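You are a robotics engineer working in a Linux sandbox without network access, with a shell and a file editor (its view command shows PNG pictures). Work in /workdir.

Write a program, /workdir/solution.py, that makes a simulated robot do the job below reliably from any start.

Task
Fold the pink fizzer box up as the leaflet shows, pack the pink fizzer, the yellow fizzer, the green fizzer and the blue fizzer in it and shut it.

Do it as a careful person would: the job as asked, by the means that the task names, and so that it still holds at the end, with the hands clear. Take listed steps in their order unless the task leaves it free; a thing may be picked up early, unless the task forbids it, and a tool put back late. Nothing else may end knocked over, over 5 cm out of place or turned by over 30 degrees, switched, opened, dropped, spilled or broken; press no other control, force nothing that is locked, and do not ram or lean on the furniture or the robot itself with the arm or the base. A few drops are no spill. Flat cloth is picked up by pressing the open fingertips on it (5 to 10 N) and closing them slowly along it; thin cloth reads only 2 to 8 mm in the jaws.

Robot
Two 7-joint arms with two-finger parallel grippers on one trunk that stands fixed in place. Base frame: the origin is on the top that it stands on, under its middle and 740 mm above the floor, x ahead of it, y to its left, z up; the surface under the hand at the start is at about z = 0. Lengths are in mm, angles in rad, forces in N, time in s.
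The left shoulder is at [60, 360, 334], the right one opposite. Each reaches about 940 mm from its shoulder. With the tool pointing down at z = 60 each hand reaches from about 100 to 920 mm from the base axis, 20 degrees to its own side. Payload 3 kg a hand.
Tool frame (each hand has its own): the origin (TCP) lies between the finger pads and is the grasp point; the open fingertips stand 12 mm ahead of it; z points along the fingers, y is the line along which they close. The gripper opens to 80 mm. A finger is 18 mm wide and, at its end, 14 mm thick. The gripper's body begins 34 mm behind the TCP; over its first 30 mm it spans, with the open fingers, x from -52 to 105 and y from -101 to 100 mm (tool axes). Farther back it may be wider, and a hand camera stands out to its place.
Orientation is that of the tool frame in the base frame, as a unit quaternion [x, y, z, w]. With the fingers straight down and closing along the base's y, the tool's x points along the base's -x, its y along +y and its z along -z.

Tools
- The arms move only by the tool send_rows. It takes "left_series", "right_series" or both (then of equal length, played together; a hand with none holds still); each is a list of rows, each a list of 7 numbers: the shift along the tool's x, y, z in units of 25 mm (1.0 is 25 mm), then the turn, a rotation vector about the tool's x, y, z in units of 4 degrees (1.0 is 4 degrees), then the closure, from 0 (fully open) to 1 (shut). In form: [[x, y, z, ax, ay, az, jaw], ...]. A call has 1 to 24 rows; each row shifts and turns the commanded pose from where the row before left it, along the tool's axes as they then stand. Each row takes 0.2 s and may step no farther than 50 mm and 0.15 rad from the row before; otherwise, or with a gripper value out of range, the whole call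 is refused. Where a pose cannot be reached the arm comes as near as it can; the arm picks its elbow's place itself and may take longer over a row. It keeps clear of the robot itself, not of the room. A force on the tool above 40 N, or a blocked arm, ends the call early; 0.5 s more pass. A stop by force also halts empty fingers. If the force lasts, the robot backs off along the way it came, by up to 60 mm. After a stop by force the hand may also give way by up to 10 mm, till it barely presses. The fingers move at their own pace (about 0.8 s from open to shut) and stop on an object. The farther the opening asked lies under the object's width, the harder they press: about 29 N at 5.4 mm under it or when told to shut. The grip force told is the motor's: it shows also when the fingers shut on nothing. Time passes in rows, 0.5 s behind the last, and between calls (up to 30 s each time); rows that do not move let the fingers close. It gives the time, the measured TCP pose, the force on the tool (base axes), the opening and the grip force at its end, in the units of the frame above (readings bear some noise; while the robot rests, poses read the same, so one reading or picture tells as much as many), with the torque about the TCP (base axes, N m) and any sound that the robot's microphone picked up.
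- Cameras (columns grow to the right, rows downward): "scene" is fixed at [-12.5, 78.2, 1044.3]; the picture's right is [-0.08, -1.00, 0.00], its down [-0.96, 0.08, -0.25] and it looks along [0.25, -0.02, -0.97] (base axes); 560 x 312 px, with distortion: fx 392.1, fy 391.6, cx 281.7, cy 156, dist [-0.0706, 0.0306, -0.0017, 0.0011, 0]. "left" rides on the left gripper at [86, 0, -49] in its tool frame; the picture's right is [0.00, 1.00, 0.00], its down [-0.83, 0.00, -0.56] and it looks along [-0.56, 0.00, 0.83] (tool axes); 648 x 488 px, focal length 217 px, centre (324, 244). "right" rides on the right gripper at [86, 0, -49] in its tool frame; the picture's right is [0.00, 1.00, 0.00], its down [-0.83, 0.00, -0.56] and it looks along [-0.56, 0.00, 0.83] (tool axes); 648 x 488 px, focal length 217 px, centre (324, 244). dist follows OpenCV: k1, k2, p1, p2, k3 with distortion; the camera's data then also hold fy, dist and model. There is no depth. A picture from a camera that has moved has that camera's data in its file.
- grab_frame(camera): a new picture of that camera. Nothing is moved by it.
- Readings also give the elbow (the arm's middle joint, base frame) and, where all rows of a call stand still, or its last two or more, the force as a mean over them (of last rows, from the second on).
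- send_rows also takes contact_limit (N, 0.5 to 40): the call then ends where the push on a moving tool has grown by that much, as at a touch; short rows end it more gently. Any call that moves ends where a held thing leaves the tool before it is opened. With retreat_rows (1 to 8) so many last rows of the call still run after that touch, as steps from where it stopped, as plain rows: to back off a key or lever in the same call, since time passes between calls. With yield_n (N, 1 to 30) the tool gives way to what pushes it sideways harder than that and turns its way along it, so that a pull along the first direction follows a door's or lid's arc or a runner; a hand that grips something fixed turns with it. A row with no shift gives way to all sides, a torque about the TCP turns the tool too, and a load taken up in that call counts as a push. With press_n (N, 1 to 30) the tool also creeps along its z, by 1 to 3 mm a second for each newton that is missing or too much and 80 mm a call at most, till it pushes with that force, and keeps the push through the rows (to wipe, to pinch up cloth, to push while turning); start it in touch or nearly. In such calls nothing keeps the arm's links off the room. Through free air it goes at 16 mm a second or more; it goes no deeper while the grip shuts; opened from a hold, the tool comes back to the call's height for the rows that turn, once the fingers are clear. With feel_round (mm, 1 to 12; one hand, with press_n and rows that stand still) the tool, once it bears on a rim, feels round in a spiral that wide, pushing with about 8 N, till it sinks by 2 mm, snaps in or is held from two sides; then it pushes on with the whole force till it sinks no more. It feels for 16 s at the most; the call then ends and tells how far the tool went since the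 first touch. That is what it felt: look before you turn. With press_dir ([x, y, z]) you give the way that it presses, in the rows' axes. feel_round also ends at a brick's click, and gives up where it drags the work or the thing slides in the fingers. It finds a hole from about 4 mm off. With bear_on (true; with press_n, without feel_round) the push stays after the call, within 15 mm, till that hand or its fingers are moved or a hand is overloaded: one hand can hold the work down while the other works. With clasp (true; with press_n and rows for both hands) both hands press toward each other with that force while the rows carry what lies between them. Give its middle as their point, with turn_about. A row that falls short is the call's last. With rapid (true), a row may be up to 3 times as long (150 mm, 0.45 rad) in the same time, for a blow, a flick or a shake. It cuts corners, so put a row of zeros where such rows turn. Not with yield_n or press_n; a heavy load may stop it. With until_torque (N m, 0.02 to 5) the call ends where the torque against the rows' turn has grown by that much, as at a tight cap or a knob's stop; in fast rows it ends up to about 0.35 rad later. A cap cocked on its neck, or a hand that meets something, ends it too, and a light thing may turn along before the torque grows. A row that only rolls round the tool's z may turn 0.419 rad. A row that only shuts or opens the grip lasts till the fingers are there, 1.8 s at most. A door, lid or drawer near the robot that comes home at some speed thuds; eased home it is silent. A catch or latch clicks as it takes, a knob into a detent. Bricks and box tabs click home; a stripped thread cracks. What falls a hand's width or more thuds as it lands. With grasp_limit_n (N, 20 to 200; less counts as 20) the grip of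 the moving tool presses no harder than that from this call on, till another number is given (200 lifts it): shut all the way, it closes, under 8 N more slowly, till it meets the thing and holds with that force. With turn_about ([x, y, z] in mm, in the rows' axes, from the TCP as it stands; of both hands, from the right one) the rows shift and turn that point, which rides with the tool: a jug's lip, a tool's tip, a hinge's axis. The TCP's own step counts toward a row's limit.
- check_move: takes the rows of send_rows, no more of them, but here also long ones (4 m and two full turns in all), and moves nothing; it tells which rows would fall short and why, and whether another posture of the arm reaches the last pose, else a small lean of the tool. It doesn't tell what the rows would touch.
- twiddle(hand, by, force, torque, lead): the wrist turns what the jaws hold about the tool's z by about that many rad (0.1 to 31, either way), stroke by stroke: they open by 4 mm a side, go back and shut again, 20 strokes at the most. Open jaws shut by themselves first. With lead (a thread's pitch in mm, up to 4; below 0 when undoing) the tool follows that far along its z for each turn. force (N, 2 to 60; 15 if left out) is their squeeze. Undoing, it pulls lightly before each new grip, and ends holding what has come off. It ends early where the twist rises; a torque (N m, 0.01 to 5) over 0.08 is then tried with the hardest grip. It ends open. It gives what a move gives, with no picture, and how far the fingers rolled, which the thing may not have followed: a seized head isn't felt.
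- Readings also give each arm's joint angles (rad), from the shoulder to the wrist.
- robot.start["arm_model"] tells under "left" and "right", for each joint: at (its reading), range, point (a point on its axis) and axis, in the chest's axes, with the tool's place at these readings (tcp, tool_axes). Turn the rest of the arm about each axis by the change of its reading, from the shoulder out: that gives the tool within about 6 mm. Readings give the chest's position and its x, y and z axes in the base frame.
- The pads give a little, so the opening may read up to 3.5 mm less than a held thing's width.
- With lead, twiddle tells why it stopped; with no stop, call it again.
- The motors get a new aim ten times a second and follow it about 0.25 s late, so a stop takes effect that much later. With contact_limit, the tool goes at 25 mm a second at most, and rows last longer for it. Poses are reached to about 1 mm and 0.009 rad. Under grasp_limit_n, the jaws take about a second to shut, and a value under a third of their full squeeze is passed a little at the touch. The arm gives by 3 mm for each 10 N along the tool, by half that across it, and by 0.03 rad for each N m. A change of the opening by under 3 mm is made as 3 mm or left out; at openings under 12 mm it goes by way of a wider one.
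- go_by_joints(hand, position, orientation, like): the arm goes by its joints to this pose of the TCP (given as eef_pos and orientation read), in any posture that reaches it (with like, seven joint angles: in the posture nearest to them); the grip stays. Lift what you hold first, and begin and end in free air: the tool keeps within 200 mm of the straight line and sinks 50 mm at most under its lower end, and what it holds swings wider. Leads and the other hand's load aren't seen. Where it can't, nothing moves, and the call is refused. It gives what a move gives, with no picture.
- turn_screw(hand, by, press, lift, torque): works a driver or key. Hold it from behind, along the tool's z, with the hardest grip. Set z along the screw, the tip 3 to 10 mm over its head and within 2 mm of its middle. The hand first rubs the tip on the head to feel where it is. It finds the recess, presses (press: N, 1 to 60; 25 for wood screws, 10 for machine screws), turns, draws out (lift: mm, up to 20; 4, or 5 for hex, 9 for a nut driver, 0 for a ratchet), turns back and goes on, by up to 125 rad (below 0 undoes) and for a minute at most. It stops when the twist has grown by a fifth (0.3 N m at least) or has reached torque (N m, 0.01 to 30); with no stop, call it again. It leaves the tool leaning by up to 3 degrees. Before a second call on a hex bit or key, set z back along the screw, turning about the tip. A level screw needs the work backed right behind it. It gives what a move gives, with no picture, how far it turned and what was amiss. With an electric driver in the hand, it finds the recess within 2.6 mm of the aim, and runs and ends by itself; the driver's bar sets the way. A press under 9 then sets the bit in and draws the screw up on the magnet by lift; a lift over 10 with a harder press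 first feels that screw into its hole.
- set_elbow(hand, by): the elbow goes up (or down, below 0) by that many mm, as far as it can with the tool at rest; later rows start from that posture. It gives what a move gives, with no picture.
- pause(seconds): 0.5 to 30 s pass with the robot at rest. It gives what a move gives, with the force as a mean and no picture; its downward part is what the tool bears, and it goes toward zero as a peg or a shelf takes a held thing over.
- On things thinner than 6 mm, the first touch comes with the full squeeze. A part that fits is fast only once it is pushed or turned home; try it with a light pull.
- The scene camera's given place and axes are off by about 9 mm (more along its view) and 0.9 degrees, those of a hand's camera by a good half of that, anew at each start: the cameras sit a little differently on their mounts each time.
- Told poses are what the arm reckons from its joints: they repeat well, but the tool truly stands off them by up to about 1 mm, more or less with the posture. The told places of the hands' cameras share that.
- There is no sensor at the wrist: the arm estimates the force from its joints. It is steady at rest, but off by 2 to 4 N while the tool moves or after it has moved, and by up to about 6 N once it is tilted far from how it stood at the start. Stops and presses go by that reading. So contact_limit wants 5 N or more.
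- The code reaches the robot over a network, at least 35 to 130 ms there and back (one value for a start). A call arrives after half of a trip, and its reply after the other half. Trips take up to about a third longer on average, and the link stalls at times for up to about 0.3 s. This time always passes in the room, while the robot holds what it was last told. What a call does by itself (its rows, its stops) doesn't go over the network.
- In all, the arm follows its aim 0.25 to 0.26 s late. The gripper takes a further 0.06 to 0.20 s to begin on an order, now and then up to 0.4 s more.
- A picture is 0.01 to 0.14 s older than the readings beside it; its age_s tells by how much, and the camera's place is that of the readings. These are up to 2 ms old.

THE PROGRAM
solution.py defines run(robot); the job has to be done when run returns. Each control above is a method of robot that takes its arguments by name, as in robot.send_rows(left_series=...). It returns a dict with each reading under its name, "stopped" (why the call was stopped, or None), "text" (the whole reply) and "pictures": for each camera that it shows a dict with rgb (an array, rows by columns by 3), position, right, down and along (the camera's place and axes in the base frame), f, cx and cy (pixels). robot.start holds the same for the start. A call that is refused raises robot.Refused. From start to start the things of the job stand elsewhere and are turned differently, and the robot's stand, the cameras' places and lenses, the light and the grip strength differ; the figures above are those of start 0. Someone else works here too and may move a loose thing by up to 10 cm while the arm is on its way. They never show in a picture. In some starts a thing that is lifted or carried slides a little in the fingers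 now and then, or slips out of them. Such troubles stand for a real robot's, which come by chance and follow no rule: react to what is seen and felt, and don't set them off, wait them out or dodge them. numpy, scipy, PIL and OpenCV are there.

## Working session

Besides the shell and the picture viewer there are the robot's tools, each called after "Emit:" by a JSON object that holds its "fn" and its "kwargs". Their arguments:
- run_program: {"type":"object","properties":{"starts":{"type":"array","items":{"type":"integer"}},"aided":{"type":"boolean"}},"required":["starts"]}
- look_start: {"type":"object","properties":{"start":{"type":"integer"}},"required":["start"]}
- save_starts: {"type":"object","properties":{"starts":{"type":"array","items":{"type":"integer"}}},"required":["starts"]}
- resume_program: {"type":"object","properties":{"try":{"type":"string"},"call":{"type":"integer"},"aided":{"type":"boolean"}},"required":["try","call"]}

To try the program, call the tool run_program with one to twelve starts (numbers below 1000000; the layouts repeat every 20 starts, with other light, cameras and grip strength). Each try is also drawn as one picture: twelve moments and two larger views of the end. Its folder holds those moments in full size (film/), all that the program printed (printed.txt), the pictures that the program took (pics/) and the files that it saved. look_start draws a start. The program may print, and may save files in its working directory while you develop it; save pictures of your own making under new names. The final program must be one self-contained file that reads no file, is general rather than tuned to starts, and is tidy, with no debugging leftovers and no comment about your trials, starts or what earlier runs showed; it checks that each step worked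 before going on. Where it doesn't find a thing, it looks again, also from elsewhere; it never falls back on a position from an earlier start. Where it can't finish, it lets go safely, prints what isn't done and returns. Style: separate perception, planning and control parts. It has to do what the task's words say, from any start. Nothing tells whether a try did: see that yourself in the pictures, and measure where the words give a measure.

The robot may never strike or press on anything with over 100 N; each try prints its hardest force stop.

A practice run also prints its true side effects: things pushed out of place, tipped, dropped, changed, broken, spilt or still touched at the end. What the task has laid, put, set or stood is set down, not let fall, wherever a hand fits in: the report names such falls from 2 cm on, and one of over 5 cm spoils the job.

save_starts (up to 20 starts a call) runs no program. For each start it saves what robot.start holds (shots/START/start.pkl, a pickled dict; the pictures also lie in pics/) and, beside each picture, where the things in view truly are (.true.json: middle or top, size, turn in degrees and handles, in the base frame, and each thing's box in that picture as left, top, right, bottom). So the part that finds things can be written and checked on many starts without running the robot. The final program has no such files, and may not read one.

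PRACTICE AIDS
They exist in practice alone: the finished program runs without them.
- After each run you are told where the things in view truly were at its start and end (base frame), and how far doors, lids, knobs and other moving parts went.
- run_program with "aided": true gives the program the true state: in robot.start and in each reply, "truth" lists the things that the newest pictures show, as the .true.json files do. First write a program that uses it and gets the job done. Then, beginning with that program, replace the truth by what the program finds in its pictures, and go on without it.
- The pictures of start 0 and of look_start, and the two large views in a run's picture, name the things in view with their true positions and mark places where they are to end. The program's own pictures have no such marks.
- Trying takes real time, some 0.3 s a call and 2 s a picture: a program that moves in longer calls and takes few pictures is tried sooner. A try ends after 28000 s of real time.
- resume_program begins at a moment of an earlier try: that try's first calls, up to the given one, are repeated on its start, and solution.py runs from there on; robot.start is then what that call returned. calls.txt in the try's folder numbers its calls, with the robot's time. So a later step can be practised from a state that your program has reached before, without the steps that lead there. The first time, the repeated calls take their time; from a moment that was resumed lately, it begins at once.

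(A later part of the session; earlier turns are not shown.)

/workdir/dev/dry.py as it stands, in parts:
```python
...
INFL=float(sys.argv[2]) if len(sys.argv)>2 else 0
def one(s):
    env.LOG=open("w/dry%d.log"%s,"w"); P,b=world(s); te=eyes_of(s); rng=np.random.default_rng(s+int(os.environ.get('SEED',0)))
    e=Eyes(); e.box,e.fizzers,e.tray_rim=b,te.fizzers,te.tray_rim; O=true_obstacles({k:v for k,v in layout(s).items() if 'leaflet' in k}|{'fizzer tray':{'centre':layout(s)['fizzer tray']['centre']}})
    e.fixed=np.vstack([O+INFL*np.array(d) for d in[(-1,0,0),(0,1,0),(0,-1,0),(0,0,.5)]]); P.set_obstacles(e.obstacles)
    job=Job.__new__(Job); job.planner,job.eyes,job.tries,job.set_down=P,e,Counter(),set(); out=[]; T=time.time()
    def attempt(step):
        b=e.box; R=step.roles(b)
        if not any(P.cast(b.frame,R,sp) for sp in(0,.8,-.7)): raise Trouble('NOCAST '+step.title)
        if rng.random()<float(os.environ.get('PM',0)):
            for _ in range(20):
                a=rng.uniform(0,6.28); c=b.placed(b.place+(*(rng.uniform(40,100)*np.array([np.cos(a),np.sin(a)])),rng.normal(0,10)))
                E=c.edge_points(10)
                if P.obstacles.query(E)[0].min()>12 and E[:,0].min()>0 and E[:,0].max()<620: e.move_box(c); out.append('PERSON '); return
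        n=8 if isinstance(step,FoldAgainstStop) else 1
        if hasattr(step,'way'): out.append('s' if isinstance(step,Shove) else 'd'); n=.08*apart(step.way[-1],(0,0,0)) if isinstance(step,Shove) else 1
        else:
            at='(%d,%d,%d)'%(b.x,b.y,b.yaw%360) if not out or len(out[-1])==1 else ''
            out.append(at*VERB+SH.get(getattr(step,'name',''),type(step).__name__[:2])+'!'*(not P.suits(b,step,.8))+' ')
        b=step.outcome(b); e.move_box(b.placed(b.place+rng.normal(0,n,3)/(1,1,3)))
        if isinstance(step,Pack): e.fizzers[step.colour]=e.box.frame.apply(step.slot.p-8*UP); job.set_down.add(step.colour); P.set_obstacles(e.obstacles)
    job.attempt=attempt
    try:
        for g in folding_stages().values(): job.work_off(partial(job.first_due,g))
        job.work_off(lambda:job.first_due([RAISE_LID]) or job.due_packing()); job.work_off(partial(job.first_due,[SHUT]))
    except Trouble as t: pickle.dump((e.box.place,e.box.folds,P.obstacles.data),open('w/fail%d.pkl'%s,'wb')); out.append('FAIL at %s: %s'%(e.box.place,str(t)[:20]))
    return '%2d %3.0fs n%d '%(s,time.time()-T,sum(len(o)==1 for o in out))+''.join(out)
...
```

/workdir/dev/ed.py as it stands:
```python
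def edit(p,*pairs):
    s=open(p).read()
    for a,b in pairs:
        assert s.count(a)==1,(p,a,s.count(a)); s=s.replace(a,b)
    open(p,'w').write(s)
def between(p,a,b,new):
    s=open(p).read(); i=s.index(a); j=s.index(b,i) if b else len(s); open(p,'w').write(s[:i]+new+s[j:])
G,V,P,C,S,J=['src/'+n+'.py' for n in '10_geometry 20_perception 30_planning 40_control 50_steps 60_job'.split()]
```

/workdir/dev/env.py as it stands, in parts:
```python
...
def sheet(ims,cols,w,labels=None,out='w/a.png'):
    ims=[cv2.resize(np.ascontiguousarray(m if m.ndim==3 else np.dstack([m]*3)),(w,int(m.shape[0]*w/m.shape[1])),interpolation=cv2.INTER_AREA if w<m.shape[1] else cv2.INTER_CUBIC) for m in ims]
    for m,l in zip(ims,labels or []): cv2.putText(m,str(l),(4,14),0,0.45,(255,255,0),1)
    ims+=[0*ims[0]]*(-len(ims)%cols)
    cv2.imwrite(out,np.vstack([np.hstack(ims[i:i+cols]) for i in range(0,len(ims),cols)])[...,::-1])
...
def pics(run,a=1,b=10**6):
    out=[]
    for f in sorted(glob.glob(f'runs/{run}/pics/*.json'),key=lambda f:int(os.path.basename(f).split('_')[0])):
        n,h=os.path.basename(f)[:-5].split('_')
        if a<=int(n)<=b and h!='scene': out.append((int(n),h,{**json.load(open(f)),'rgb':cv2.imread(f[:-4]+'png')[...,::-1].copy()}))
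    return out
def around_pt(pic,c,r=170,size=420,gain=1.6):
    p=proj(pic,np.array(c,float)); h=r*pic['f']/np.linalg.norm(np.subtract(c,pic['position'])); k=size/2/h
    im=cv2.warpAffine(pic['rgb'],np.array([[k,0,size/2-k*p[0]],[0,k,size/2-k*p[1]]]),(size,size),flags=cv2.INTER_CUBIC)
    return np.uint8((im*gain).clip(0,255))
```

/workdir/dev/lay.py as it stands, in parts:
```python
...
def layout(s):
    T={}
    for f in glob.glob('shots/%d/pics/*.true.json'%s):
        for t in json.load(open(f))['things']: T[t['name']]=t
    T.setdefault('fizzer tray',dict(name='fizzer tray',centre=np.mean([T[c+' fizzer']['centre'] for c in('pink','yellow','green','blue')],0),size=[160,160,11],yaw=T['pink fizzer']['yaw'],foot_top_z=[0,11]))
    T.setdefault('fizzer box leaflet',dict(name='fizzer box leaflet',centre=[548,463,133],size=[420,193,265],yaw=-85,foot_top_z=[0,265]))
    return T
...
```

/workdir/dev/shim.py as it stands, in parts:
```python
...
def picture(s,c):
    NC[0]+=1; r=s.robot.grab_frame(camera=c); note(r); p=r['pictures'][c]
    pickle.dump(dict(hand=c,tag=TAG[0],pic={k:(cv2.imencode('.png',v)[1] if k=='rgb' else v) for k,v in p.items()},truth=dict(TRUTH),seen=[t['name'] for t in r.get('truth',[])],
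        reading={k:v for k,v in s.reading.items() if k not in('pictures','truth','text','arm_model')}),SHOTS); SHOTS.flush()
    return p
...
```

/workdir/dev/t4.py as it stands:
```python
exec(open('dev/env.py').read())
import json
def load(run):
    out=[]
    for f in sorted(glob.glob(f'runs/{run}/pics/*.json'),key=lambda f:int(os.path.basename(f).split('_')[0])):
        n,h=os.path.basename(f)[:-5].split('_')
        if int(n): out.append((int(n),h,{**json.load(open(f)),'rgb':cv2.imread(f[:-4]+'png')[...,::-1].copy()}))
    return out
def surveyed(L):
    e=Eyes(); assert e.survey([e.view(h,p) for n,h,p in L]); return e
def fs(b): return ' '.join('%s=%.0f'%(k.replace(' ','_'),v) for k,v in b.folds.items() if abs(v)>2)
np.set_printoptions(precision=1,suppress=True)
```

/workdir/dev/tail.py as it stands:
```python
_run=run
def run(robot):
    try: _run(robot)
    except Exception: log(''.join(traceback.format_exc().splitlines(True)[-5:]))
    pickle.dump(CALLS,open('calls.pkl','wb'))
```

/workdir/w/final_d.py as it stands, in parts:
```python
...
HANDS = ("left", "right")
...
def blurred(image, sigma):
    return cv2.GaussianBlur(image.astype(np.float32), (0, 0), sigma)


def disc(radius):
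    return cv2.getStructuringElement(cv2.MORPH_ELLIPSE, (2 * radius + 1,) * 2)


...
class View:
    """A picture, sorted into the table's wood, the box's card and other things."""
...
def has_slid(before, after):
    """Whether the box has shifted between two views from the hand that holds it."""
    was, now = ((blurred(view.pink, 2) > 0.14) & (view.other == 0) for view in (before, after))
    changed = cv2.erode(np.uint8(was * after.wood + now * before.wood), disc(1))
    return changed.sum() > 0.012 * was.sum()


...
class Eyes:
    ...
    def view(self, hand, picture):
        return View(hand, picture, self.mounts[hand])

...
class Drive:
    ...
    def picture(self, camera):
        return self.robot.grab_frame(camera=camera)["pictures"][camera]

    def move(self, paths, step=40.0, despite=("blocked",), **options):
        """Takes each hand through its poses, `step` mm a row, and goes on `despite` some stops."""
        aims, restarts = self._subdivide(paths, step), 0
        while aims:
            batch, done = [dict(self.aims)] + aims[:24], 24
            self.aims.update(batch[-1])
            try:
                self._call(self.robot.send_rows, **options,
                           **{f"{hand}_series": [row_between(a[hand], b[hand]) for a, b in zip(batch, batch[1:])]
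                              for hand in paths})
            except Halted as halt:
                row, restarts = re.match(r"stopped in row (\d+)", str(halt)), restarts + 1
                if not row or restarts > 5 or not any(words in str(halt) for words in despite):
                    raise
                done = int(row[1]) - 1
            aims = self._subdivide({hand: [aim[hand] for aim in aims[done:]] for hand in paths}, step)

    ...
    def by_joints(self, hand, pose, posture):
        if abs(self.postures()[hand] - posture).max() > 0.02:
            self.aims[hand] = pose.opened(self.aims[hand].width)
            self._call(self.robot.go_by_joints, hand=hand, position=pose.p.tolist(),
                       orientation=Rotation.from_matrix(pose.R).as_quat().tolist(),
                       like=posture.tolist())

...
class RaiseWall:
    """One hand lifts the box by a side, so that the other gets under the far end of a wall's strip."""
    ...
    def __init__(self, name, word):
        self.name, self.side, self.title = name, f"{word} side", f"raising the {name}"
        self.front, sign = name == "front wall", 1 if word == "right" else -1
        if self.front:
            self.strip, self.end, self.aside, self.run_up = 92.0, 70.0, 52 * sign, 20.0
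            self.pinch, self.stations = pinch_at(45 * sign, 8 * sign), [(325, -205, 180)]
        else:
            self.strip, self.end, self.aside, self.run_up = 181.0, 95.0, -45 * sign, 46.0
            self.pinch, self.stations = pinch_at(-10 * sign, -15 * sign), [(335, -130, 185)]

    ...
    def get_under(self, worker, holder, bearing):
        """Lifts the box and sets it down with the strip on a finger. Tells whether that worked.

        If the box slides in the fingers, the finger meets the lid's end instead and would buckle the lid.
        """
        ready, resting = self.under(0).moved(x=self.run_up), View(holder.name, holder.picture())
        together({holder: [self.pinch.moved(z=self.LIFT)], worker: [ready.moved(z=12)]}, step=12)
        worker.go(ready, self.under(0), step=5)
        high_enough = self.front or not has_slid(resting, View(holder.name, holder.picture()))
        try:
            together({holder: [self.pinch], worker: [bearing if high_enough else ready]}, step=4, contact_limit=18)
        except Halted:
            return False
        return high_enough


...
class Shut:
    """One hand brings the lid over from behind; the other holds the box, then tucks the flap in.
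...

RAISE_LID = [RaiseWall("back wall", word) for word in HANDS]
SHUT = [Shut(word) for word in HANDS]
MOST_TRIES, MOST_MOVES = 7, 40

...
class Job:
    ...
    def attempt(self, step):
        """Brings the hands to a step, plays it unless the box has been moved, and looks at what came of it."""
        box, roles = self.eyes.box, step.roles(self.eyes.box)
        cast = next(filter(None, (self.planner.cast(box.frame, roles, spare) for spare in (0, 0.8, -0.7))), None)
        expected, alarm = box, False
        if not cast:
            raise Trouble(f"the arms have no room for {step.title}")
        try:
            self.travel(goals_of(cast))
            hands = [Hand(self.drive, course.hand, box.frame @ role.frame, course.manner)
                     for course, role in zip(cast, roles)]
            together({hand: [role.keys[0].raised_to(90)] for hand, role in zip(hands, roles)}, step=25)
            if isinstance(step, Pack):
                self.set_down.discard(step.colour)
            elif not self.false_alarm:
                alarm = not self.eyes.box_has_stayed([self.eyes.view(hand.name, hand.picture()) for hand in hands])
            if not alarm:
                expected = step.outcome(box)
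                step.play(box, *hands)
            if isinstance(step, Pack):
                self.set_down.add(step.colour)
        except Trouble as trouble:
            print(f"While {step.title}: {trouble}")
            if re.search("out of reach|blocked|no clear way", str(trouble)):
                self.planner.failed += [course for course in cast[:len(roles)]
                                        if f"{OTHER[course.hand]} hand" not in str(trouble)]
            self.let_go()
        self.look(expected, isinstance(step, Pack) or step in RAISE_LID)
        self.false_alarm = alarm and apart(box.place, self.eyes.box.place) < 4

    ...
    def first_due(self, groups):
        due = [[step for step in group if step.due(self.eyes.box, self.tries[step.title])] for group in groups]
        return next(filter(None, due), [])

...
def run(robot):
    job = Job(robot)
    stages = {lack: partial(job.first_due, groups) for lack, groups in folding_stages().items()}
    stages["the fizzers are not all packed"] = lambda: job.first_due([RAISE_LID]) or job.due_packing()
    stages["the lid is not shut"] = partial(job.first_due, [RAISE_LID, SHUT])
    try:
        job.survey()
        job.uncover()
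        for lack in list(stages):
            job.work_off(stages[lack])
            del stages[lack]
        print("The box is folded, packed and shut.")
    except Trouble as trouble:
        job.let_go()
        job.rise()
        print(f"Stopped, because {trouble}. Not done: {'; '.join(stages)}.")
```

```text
truly, at the start (base frame, mm): pink fizzer box middle [308.0, -162.0, 2.0], turned -124.0 degrees; pink fizzer middle [233.0, 285.0, 13.0], turned -51.0 degrees; pink fizzer box inside top [310.0, -163.0, 3.0], turned -124.0 degrees; yellow fizzer middle [281.0, 226.0, 13.0], turned -51.0 degrees; green fizzer middle [292.0, 333.0, 13.0], turned -51.0 degrees; blue fizzer middle [340.0, 273.0, 13.0], turned -51.0 degrees; fizzer box leaflet middle [550.0, 192.0, 133.0], turned -83.0 degrees; pink fizzer box left lid wing middle [517.0, -191.0, 3.0], turned to -0.0 degrees (shut 90.0, open 0.0); pink fizzer box left back ear middle [445.0, -130.0, 2.0], turned to 0.0 degrees (shut 90.0, open 0.0); fizzer tray middle [286.0, 279.0, 6.0], turned -51.0 degrees; pink fizzer box left side middle [366.0, -76.0, 2.0], turned to 0.0 degrees (shut 90.0, open 0.0); pink fizzer box lid middle [462.0, -266.0, 3.0], turned to 0.6 degrees (shut 90.0, open 0.0); pink fizzer box lid flap middle [533.0, -315.0, 4.0], turned to 0.0 degrees (shut 90.0, open 0.0); pink fizzer box back wall middle [388.0, -216.0, 2.0], turned to 0.3 degrees (shut 90.0, open 0.0); pink fizzer box left front ear middle [285.0, -22.0, 2.0], turned to 0.0 degrees (shut 90.0, open 0.0)
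truly, at the end (base frame, mm): pink fizzer box middle [307.0, -81.0, 2.0], turned -167.0 degrees; pink fizzer box inside top [307.0, -82.0, 3.0], turned -167.0 degrees; pink fizzer box back wall middle [323.0, -154.0, 23.0], turned to 87.2 degrees (shut 90.0, open 0.0); pink fizzer box wall top middle [291.0, -11.0, 45.0], turned to 87.2 degrees (shut 90.0, open 0.0); fizzer box leaflet middle [550.0, 192.0, 133.0], turned -83.0 degrees; pink fizzer box lid middle [308.0, -87.0, 43.0], turned to 94.2 degrees (shut 90.0, open 0.0); pink fizzer box left lid wing middle [381.0, -68.0, 27.0], turned to 94.8 degrees (shut 90.0, open 0.0); pink fizzer box front wall middle [290.0, -8.0, 23.0], turned to 89.3 degrees (shut 90.0, open 0.0); pink fizzer box inner wall middle [292.0, -15.0, 24.0], turned to 91.8 degrees (shut 90.0, open 0.0); pink fizzer box left side middle [386.0, -62.0, 23.0], turned to 89.6 degrees (shut 90.0, open 0.0); pink fizzer box lid flap middle [293.0, -19.0, 24.0], turned to 85.4 degrees (shut 90.0, open 0.0); fizzer tray middle [286.0, 279.0, 6.0], turned -51.0 degrees; pink fizzer box right lid wing middle [232.0, -102.0, 27.0], turned to 87.6 degrees (shut 90.0, open 0.0); pink fizzer box right side middle [227.0, -99.0, 23.0], turned to 89.5 degrees (shut 90.0, open 0.0); purple t-shirt middle [598.0, -441.0, 25.0], its own corners (two of the hem, then the upper outer ends) [[567.0, -454.0, 2.0], [587.0, -473.0, 1.0], [660.0, -565.0, 1.0], [605.0, -335.0, 1.0]], the middle of its top edge [657.0, -452.0, 6.0], 24% lying open
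truly, parts that move: pink fizzer box left lid wing turns from 90 (shut) to 0 (open) degrees: -0 at the start, -0.1 to 158.8 on the way, 94.8 at the end; pink fizzer box left back ear turns from 90 (shut) to 0 (open) degrees: 0 at the start, -9.5 to 150.2 on the way, 89.3 at the end; pink fizzer box left side turns from 90 (shut) to 0 (open) degrees: 0 at the start, 0 to 140.6 on the way, 89.6 at the end; pink fizzer box lid turns from 90 (shut) to 0 (open) degrees: 0.6 at the start, -0.1 to 94.2 on the way, 94.2 at the end; pink fizzer box lid flap turns from 90 (shut) to 0 (open) degrees: 0 at the start, -0.6 to 117.2 on the way, 85.4 at the end; pink fizzer box back wall turns from 90 (shut) to 0 (open) degrees: 0.3 at the start, -1.1 to 90.6 on the way, 87.2 at the end; pink fizzer box left front ear turns from 90 (shut) to 0 (open) degrees: 0 at the start, -9.2 to 144.2 on the way, 89.5 at the end; pink fizzer box right back ear turns from 90 (shut) to 0 (open) degrees: 0 at the start, -0.1 to 153.6 on the way, 89.7 at the end
The box is folded, packed and shut.
```

```bash
cd /workdir; grep -c . w/dryall.txt; grep "FAIL\|Error" w/dryall.txt | cut -c1-200; sed -n '/^def has_slid/,/^def find_fizzer/p' src/20_perception.py; ls runs/127_start188/pics | grep png | tail -52 | sed 's/.png//' | tr '\n' ' '; echo; tail -26 runs/127_start188/calls.txt | sed 's/send_rows/R/;s/go_by_joints/J/;s/grab_frame/G/' | tr '\n' ';'
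```

```text
60
def has_slid(before, after):
    """Whether the box has shifted between two views from the hand that holds it."""
    was, now = ((blurred(view.pink, 2) > 0.14) & (view.other == 0) for view in (before, after))
    changed = cv2.erode(np.uint8(was * after.wood + now * before.wood), disc(1))
    log('   slid %.4f of %d' % (changed.sum() / was.sum(), was.sum()))  # DEV
    return changed.sum() > 0.012 * was.sum()


TINTS = {"pink": (0.24, 0.28), "yellow": (-0.14, 0.48), "green": (-0.22, -0.05), "blue": (-0.03, -0.4)}


def find_fizzer(views, colour, grid, weights):
555_left 585_left 586_right 590_left 602_left 603_right 607_right 608_left 621_left 622_right 626_right 627_left 632_left 635_left 642_left 643_right 647_right 648_left 654_left 657_left 664_left 665_right 669_right 670_left 675_left 678_left 685_left 686_right 690_right 691_left 697_left 700_left 707_left 708_right 712_right 713_left 718_left 721_left 728_left 729_right 733_right 734_left 740_left 743_left 750_left 751_right 755_right 756_left 761_left 764_left 771_left 772_right 
689 1323.4 s J;690 1325.7 s J;691 1325.7 s G;692 1325.8 s G;693 1330.3 s J;694 1332.3 s J;695 1334.3 s R;696 1334.3 s G;697 1334.4 s G;698 1335.9 s R;699 1337.3 s R;700 1338.2 s R;701 1339.2 s R;702 1339.2 s G;703 1340.8 s R;704 1344.0 s R;705 1344.0 s G;706 1347.0 s R;707 1348.2 s R;708 1349.3 s R;709 1351.2 s R;710 1353.3 s J;711 1355.6 s J;712 1355.7 s G;713 1355.8 s G;714 1360.8 s R;
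```

```bash
cd /workdir; cat > dev/t7.py <<'P'
exec(open('dev/t4.py').read())
L={n:(h,p) for n,h,p in load('127_start188')}; ims=[]
for a in (632,654,675,697,718,740,761):
    b,c=View(*L[a]),View(*L[a+3]); has_slid(b,c)
    if a in(632,761):
        was, now = ((blurred(view.pink, 2) > 0.14) & (view.other == 0) for view in (b,c))
        ch=cv2.erode(np.uint8(was * c.wood + now * b.wood), disc(1))>0
        m=L[a+3][1]['rgb'].copy(); m[ch]=(0,255,0); ims+=[L[a][1]['rgb'],L[a+3][1]['rgb'],m]
sheet(ims,3,430)
P
python3 dev/t7.py
```

```text
   slid 0.0948 of 72784
   slid 0.0697 of 73188
   slid 0.0717 of 73516
   slid 0.0711 of 73917
   slid 0.0804 of 73804
   slid 0.0738 of 73957
   slid 0.0736 of 74715
```

View /workdir/w/a.png

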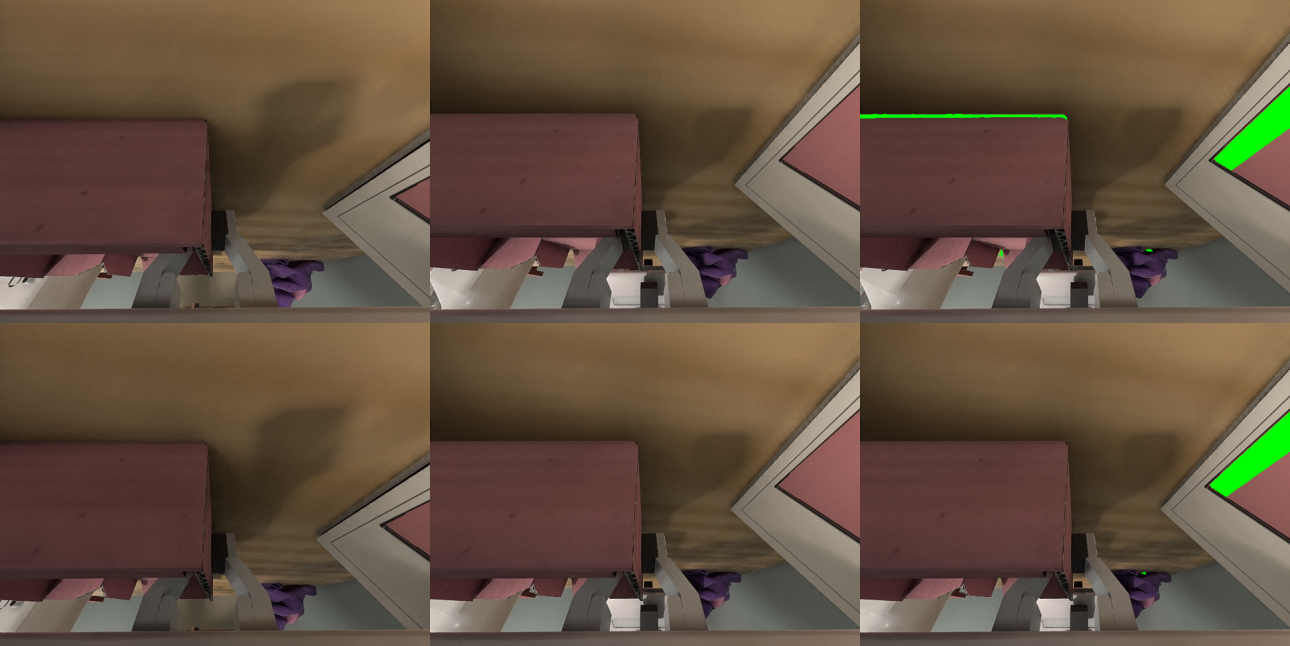

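```bash
cd /workdir; python3 - <<'P'
exec(open('dev/ed.py').read())
edit(V,
('''    """Whether the box has shifted between two views from the hand that holds it."""
    was, now = ((blurred(view.pink, 2) > 0.14) & (view.other == 0) for view in (before, after))
    changed = cv2.erode(np.uint8(was * after.wood + now * before.wood), disc(1))
''','''    """Whether the box, the largest pink thing in sight, has shifted between two views from the hand that holds it."""
    was, now = ((blurred(view.pink, 2) > 0.14) & (view.other == 0) for view in (before, after))
    things = ndimage.label(was)[0]
    was = np.uint8(things == np.bincount(things[was], minlength=1).argmax())
    changed = cv2.erode(np.uint8(was * after.wood + now * before.wood), disc(1)) * cv2.dilate(was, disc(14))
'''))
edit(S,
("""        self.front, sign = name == "front wall", 1 if word == "right" else -1
""","""        self.front, self.alarms, sign = name == "front wall", 0, 1 if word == "right" else -1
"""),
("""        If the box slides in the fingers, the finger meets the lid's end instead and would buckle the lid.
""","""        If the box slides in the fingers, the finger meets the lid's end instead and would buckle the lid.
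        Where the camera says so time after time, touch alone decides.
"""),
("""        high_enough = self.front or not has_slid(resting, View(holder.name, holder.picture()))
""","""        high_enough = self.front or self.alarms > 2 or not has_slid(resting, View(holder.name, holder.picture()))
        self.alarms += not high_enough
"""))
edit(J,
("""RAISE_LID = [RaiseWall("back wall", word) for word in HANDS]
SHUT = [Shut(word) for word in HANDS]
""",""),
("isinstance(step, Pack) or step in RAISE_LID)","isinstance(step, Pack) or isinstance(step, RaiseWall) and not step.front)"),
("""    job = Job(robot)
""","""    job = Job(robot)
    raise_lid, shut = [RaiseWall("back wall", word) for word in HANDS], [Shut(word) for word in HANDS]
"""),
("job.first_due([RAISE_LID])","job.first_due([raise_lid])"),
("[RAISE_LID, SHUT]","[raise_lid, shut]"))
s=open('dev/dry.py').read().replace("def one(s):","RAISE_LID,SHUT=[RaiseWall('back wall',w) for w in HANDS],[Shut(w) for w in HANDS]\ndef one(s):"); open('dev/dry.py','w').write(s)
P
grep -n "RAISE_LID\|SHUT" dev/f0.py dev/f1.py dev/shim.py dev/tail.py src/*; cat > dev/t8.py <<'P'
exec(open('dev/t4.py').read())
import io
def old(b,c):
    was, now = ((blurred(view.pink, 2) > 0.14) & (view.other == 0) for view in (b,c))
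    return cv2.erode(np.uint8(was * c.wood + now * b.wood), disc(1)).sum()/was.sum()
got=[]
log=lambda s:got.append(float(s.split()[1]))
for d in sorted(glob.glob('runs/11[789]*')+glob.glob('runs/12[0167]*')):
    F={int(os.path.basename(f).split('_')[0]):f for f in glob.glob(d+'/pics/*.json')}; out=[]
    for a in sorted(F):
        if a and a+3 in F and not any(k in F for k in(a-1,a+1,a+2,a+4)):
            V=[View(F[k].split('_')[-1][:-5],{**json.load(open(F[k])),'rgb':cv2.imread(F[k][:-4]+'png')[...,::-1].copy()}) for k in(a,a+3)]
            has_slid(*V); out.append('%.0f>%.0f'%(1e3*old(*V),1e3*got[-1]))
    if out: print(d[5:].replace('start',''),*out,end=' | ')
P
python3 dev/t8.py
```

```text
119_133 0>0 | 119_141 0>0 | 119_142 0>0 | 119_143 0>0 | 119_145 0>0 | 119_147 0>0 | 119_148 0>0 | 119_149 0>0 | 119_152 0>0 | 119_154 0>0 | 119_85 0>0 | 120_160 0>0 | 120_161 0>0 | 120_162 0>0 | 120_163 0>0 | 120_165 0>0 | 120_167 0>0 | 120_169 0>0 | 120_172 0>0 | 120_173 0>0 | 126_166 0>0 | 126_170 0>0 | 126_171 0>0 | 126_176 0>0 | 126_177 0>0 | 126_179 0>0 | 126_181 0>0 | 126_182 0>0 | 126_185 0>0 | 126_193 0>0 | 127_180 0>0 | 127_183 0>0 | 127_184 0>0 | 127_187 0>0 | 127_188 95>22 70>0 72>0 71>0 80>0 74>0 74>0 | 127_189 0>0 | 127_192 1>0 | 127_195 3>0 | 127_198 0>0 | 127_215 0>0 | 127_218 0>0 | 
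```

```bash
cd /workdir; for r in 195 215; do ls runs/127_start$r/pics | grep png | tail -72 | sed 's/.png//;s/_left/l/;s/_right/r/' | tr '\n' ' '; echo; done; python3 -c "
import sys; sys.path.insert(0,'dev')
from lay import layout
T=layout(15); print([(k,v['centre'],v.get('yaw')) for k,v in T.items() if 'leaflet' in k or 'tray' in k])"; sed -n '/^def plan_grasps/,/^class Floor/p' src/30_planning.py; sed -n '/^def find_fizzer(/,/^def find_tray/p' src/20_perception.py
```

```text
439r 472l 473r 477r 489l 490r 494l 495r 525l 526r 530r 541l 542r 546r 547l 570l 571r 577l 578r 586l 587r 591l 592r 606l 607r 611l 623l 624r 628r 629l 651l 652r 656r 657l 662l 665l 677l 678r 682r 695l 696r 700l 718l 719r 723l 728l 729r 733l 751l 752r 756r 767l 768r 773l 778l 779r 783l 788l 789r 794l 811l 812r 816l 834l 835r 839r 851l 852r 856r 857l 880l 881r 
496r 500r 501l 524l 525r 530r 531l 543l 544r 549l 550r 564l 565r 569l 581l 582r 587r 588l 608l 609r 614r 615l 620l 623l 634l 635r 640l 652l 653r 657l 680l 681r 684l 685r 690l 707l 708r 712l 735l 736r 739l 740r 744l 767l 768r 771l 772r 776l 794l 795r 799r 812l 813r 817l 829l 830r 834l 851l 852r 856l 872l 873r 877l 889l 890r 894l 907l 908r 912r 913l 935l 936r 
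[('fizzer tray', array([215., 609.,  13.]), -125.0), ('fizzer box leaflet', [548, 463, 133], -85)]
def plan_grasps(planner, centre, around, rim, spare):
    """The best few grasps of a fizzer: within an arm's reach, and clear of the points around it.

    The tray's rim is so low that a finger may also come to stand on it.
    """
    around, rim, rated = cKDTree(around), cKDTree(rim), []
    fingers = [(0, sign * y, z) for sign in (1, -1) for y, z in ((35, TIP - 3), (41, -5), (47, -25))]
    for camera, lean in itertools.product(range(0, 360, 15), (0, 16, -16, -30)):
        grasp = tool_at(centre - (3.5 - 0.06 * abs(lean)) * UP, camera, lean, width=56)
        body = around.query(grasp.apply([bead for _, bead, _ in Arm.HAND[:-2]]))[0]
        room = min(around.query(grasp.apply(fingers))[0].min() - 10,
                   (body - Arm.RADII[len(Arm.LINKS):-2]).min() + 6)
        if room > 8 * spare - 2:
            merits = [course.merit for hand in HANDS for course in
                      planner.courses(hand, [grasp.raised_to(60), grasp.raised_to(80)], [Pose()], spare)]
            if merits:
                rated.append((max(merits) + 6 * min(room, 7) - 0.8 * abs(lean)
                              + 3 * np.clip(rim.query(grasp.apply(fingers))[0].min(), 9, 17), grasp))
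    grasps = []
    for _, grasp in sorted(rated, key=lambda entry: -entry[0]):
        if all(grasp.R[:, 0] @ other.R[:, 0] < 0.7 for other in grasps):
            grasps.append(grasp)
    return grasps[:4]


class Floor:
def find_fizzer(views, colour, grid, weights):
    """The point of a grid where a round top of this colour stands out most, and by how much.

    A view counts only where it looks down steeply; elsewhere the top can't be told from the side.
    """
    scores = []
    for view in views:
        steep = np.linalg.norm(grid - view.camera.p, axis=2) < 1.6 * (view.camera.p - grid)[..., 2]
        unlike = ((view.pink - TINTS[colour][0]) / 0.11) ** 2 + ((view.warm - TINTS[colour][1]) / 0.27) ** 2
        likeness, light = (view.sample(np.float32(image), grid, np.nan)
                           for image in (1 / (1 + unlike**2), view.rgb.mean(2) + 6))
        top, cell = np.log(light * (0.2 + likeness)), grid[1, 0, 0] - grid[0, 0, 0]

        def around(image, radius):
            return np.array([np.roll(image, shift, (0, 1))
                             for shift in np.rint(ring(0, radius / cell)[:, :2]).astype(int)])

        rim = np.nan_to_num(around(top, FIZZER_RADIUS - 3) - around(top, FIZZER_RADIUS + 2))
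        filled = np.nan_to_num(around(likeness, 13)).mean(0)
        score = np.tanh(rim / 0.15).mean(0) * (filled / 0.7).clip(0, 1) + 0.1 * rim.clip(-1, 1).mean(0)
        scores.append(score * steep)
    score = blurred(np.max(scores, 0), 0.7) * weights
    return grid.reshape(-1, 3)[score.argmax()], score.max()


def find_tray(views, near):
```

```bash
cd /workdir; cat > dev/t9.py <<'P'
exec(open('dev/t4.py').read())
L={n:(h,p) for n,h,p in pics('127_start215',650)}; ims=[]; lab=[]
for n in (657,690,712,744,776,817,834,856,877,894):
    print(n,L[n][1]['position'],end=' '); ims.append(around_pt(L[n][1],(215,609,20),110,210,1.3) if L[n][1]['position'][1]>400 else cv2.resize(L[n][1]['rgb'],(210,210))); lab.append(n)
for n in (681,708,736,768,795,830,873,890):
    ims.append(around_pt(L[n][1],(315,-60,20),170,210,1.5)); lab.append(n)
for n in (680,707,735,767,794,889):
    ims.append(around_pt(L[n][1],(315,-60,20),170,210,1.5)); lab.append(n)
sheet(ims,6,210,lab)
P
python3 dev/t9.py; echo; awk '$1>=612 && $1<=642' runs/127_start215/calls.txt | sed 's/send_rows/R/;s/go_by_joints/J/;s/grab_frame/G/;s/ s / /' | tr '\n' ';'
```

```text
657 [163.4, 649.3, 174.9] 690 [168.8, 605.7, 160.1] 712 [137.5, 563.1, 175.0] 744 [174.4, 554.2, 175.4] 776 [174.7, 554.7, 174.7] 817 [471.5, 156.9, 137.8] 834 [229.5, 568.1, 160.2] 856 [200.6, 521.4, 174.7] 877 [585.6, 140.0, 138.2] 894 [375.3, 145.9, 138.4] 
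612 1259.1 R;613 1260.7 R;614 1266.1 R;615 1271.5 R;616 1272.7 R;617 1275.2 R;618 1275.9 R;619 1276.9 R;620 1278.5 R;621 1279.3 R;622 1281.3 R;623 1284.2 J;624 1285.9 J;625 1286.0 G;626 1286.1 G;627 1292.5 J;628 1294.8 J;629 1294.9 G;630 1295.0 G;631 1327.6 J;632 1330.5 J;633 1332.7 R;634 1332.8 G;635 1334.2 R;636 1337.6 R;637 1338.4 R;638 1339.9 R;639 1345.3 R;640 1350.7 R;641 1351.9 R;642 1353.1 R;
```

View /workdir/w/a.png

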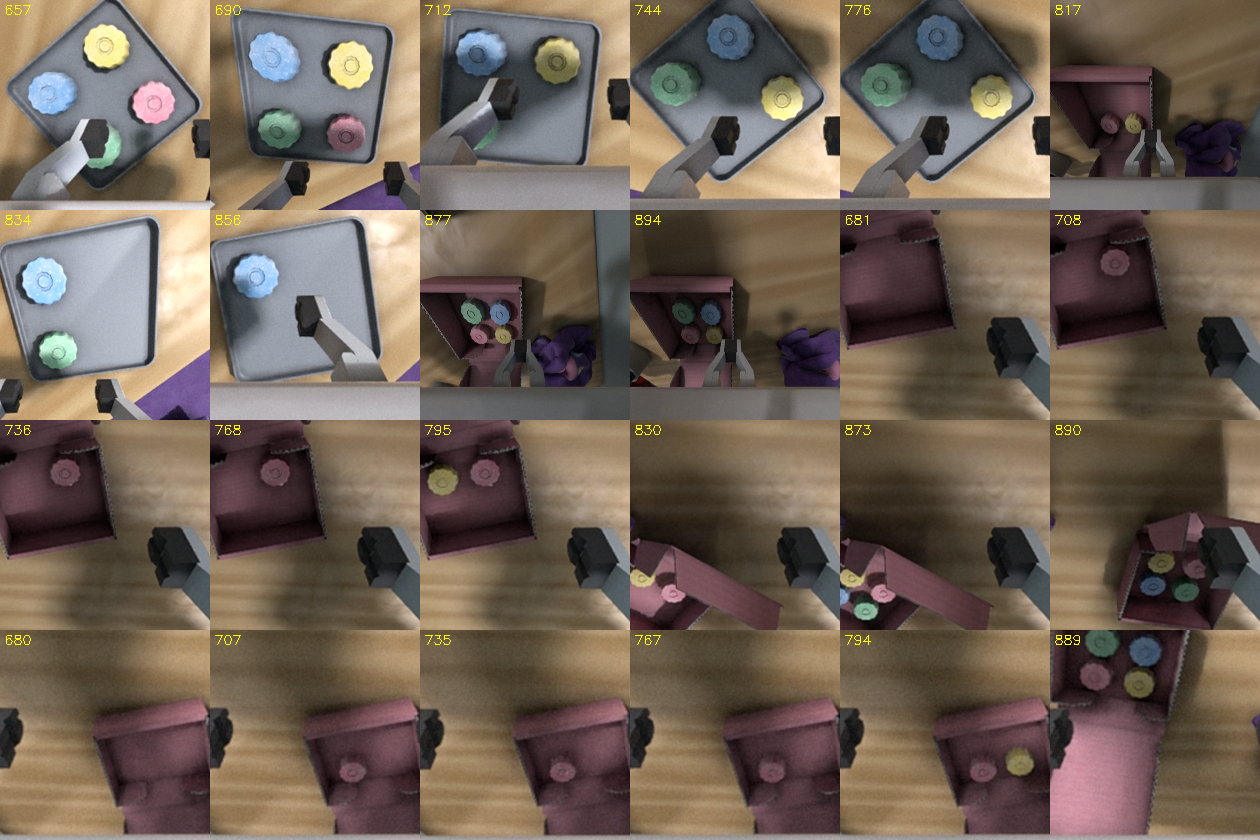

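```bash
cd /workdir && sh dev/fin; cp solution.py w/final_e.py; diff w/final_d.py w/final_e.py; awk 'length>120' solution.py | wc -l; wc -l solution.py
```

```text
2250 lines; longest 118 []
unused ['run']
 local 1470 roles {'box'}
 local 1475 play {'box'}
 local 1522 roles {'box'}
 local 1526 play {'box'}
 local 1563 roles {'box'}
 local 1567 play {'box'}
 local 1775 roles {'box'}
 local 1780 play {'box'}
 local 1825 due {'tries'}
 local 2009 due {'tries'}
undefined {'refusal', 'halt', 'trouble'}
664c664
<     """Whether the box has shifted between two views from the hand that holds it."""
---
>     """Whether the box, the largest pink thing in sight, has shifted between two views from the hand that holds it."""
666c666,668
<     changed = cv2.erode(np.uint8(was * after.wood + now * before.wood), disc(1))
---
>     things = ndimage.label(was)[0]
>     was = np.uint8(things == np.bincount(things[was], minlength=1).argmax())
>     changed = cv2.erode(np.uint8(was * after.wood + now * before.wood), disc(1)) * cv2.dilate(was, disc(14))
1752c1754
<         self.front, sign = name == "front wall", 1 if word == "right" else -1
---
>         self.front, self.alarms, sign = name == "front wall", 0, 1 if word == "right" else -1
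1792a1795
>         Where the camera says so time after time, touch alone decides.
1797c1800,1801
<         high_enough = self.front or not has_slid(resting, View(holder.name, holder.picture()))
---
>         high_enough = self.front or self.alarms > 2 or not has_slid(resting, View(holder.name, holder.picture()))
>         self.alarms += not high_enough
2053,2054d2056
< RAISE_LID = [RaiseWall("back wall", word) for word in HANDS]
< SHUT = [Shut(word) for word in HANDS]
2182c2184
<         self.look(expected, isinstance(step, Pack) or step in RAISE_LID)
---
>         self.look(expected, isinstance(step, Pack) or isinstance(step, RaiseWall) and not step.front)
2232a2235
>     raise_lid, shut = [RaiseWall("back wall", word) for word in HANDS], [Shut(word) for word in HANDS]
2234,2235c2237,2238
<     stages["the fizzers are not all packed"] = lambda: job.first_due([RAISE_LID]) or job.due_packing()
<     stages["the lid is not shut"] = partial(job.first_due, [RAISE_LID, SHUT])
---
>     stages["the fizzers are not all packed"] = lambda: job.first_due([raise_lid]) or job.due_packing()
>     stages["the lid is not shut"] = partial(job.first_due, [raise_lid, shut])
0
2249 solution.py
```

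```bash
cd /workdir && cmp solution.py w/final_e.py && echo same && sed -n 660,675p solution.py && sed -n 1788,1812p solution.py
```

```text
same
    return sum(confirmed) / (len(confirmed) + 20)


def has_slid(before, after):
    """Whether the box, the largest pink thing in sight, has shifted between two views from the hand that holds it."""
    was, now = ((blurred(view.pink, 2) > 0.14) & (view.other == 0) for view in (before, after))
    things = ndimage.label(was)[0]
    was = np.uint8(things == np.bincount(things[was], minlength=1).argmax())
    changed = cv2.erode(np.uint8(was * after.wood + now * before.wood), disc(1)) * cv2.dilate(was, disc(14))
    return changed.sum() > 0.012 * was.sum()


TINTS = {"pink": (0.24, 0.28), "yellow": (-0.14, 0.48), "green": (-0.22, -0.05), "blue": (-0.03, -0.4)}


def find_fizzer(views, colour, grid, weights):
        worker.go(*[pose.moved(x=10) for pose in arc[::-1]])
        leave_wall(holder)

    def get_under(self, worker, holder, bearing):
        """Lifts the box and sets it down with the strip on a finger. Tells whether that worked.

        If the box slides in the fingers, the finger meets the lid's end instead and would buckle the lid.
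        Where the camera says so time after time, touch alone decides.
        """
        ready, resting = self.under(0).moved(x=self.run_up), View(holder.name, holder.picture())
        together({holder: [self.pinch.moved(z=self.LIFT)], worker: [ready.moved(z=12)]}, step=12)
        worker.go(ready, self.under(0), step=5)
        high_enough = self.front or self.alarms > 2 or not has_slid(resting, View(holder.name, holder.picture()))
        self.alarms += not high_enough
        try:
            together({holder: [self.pinch], worker: [bearing if high_enough else ready]}, step=4, contact_limit=18)
        except Halted:
            return False
        return high_enough


class RollFront:
    """Stands the front wall up, rolls the inner wall over the ears and clicks its tabs home.

    The other hand keeps one side upright, or else the ears would stand too high.
```

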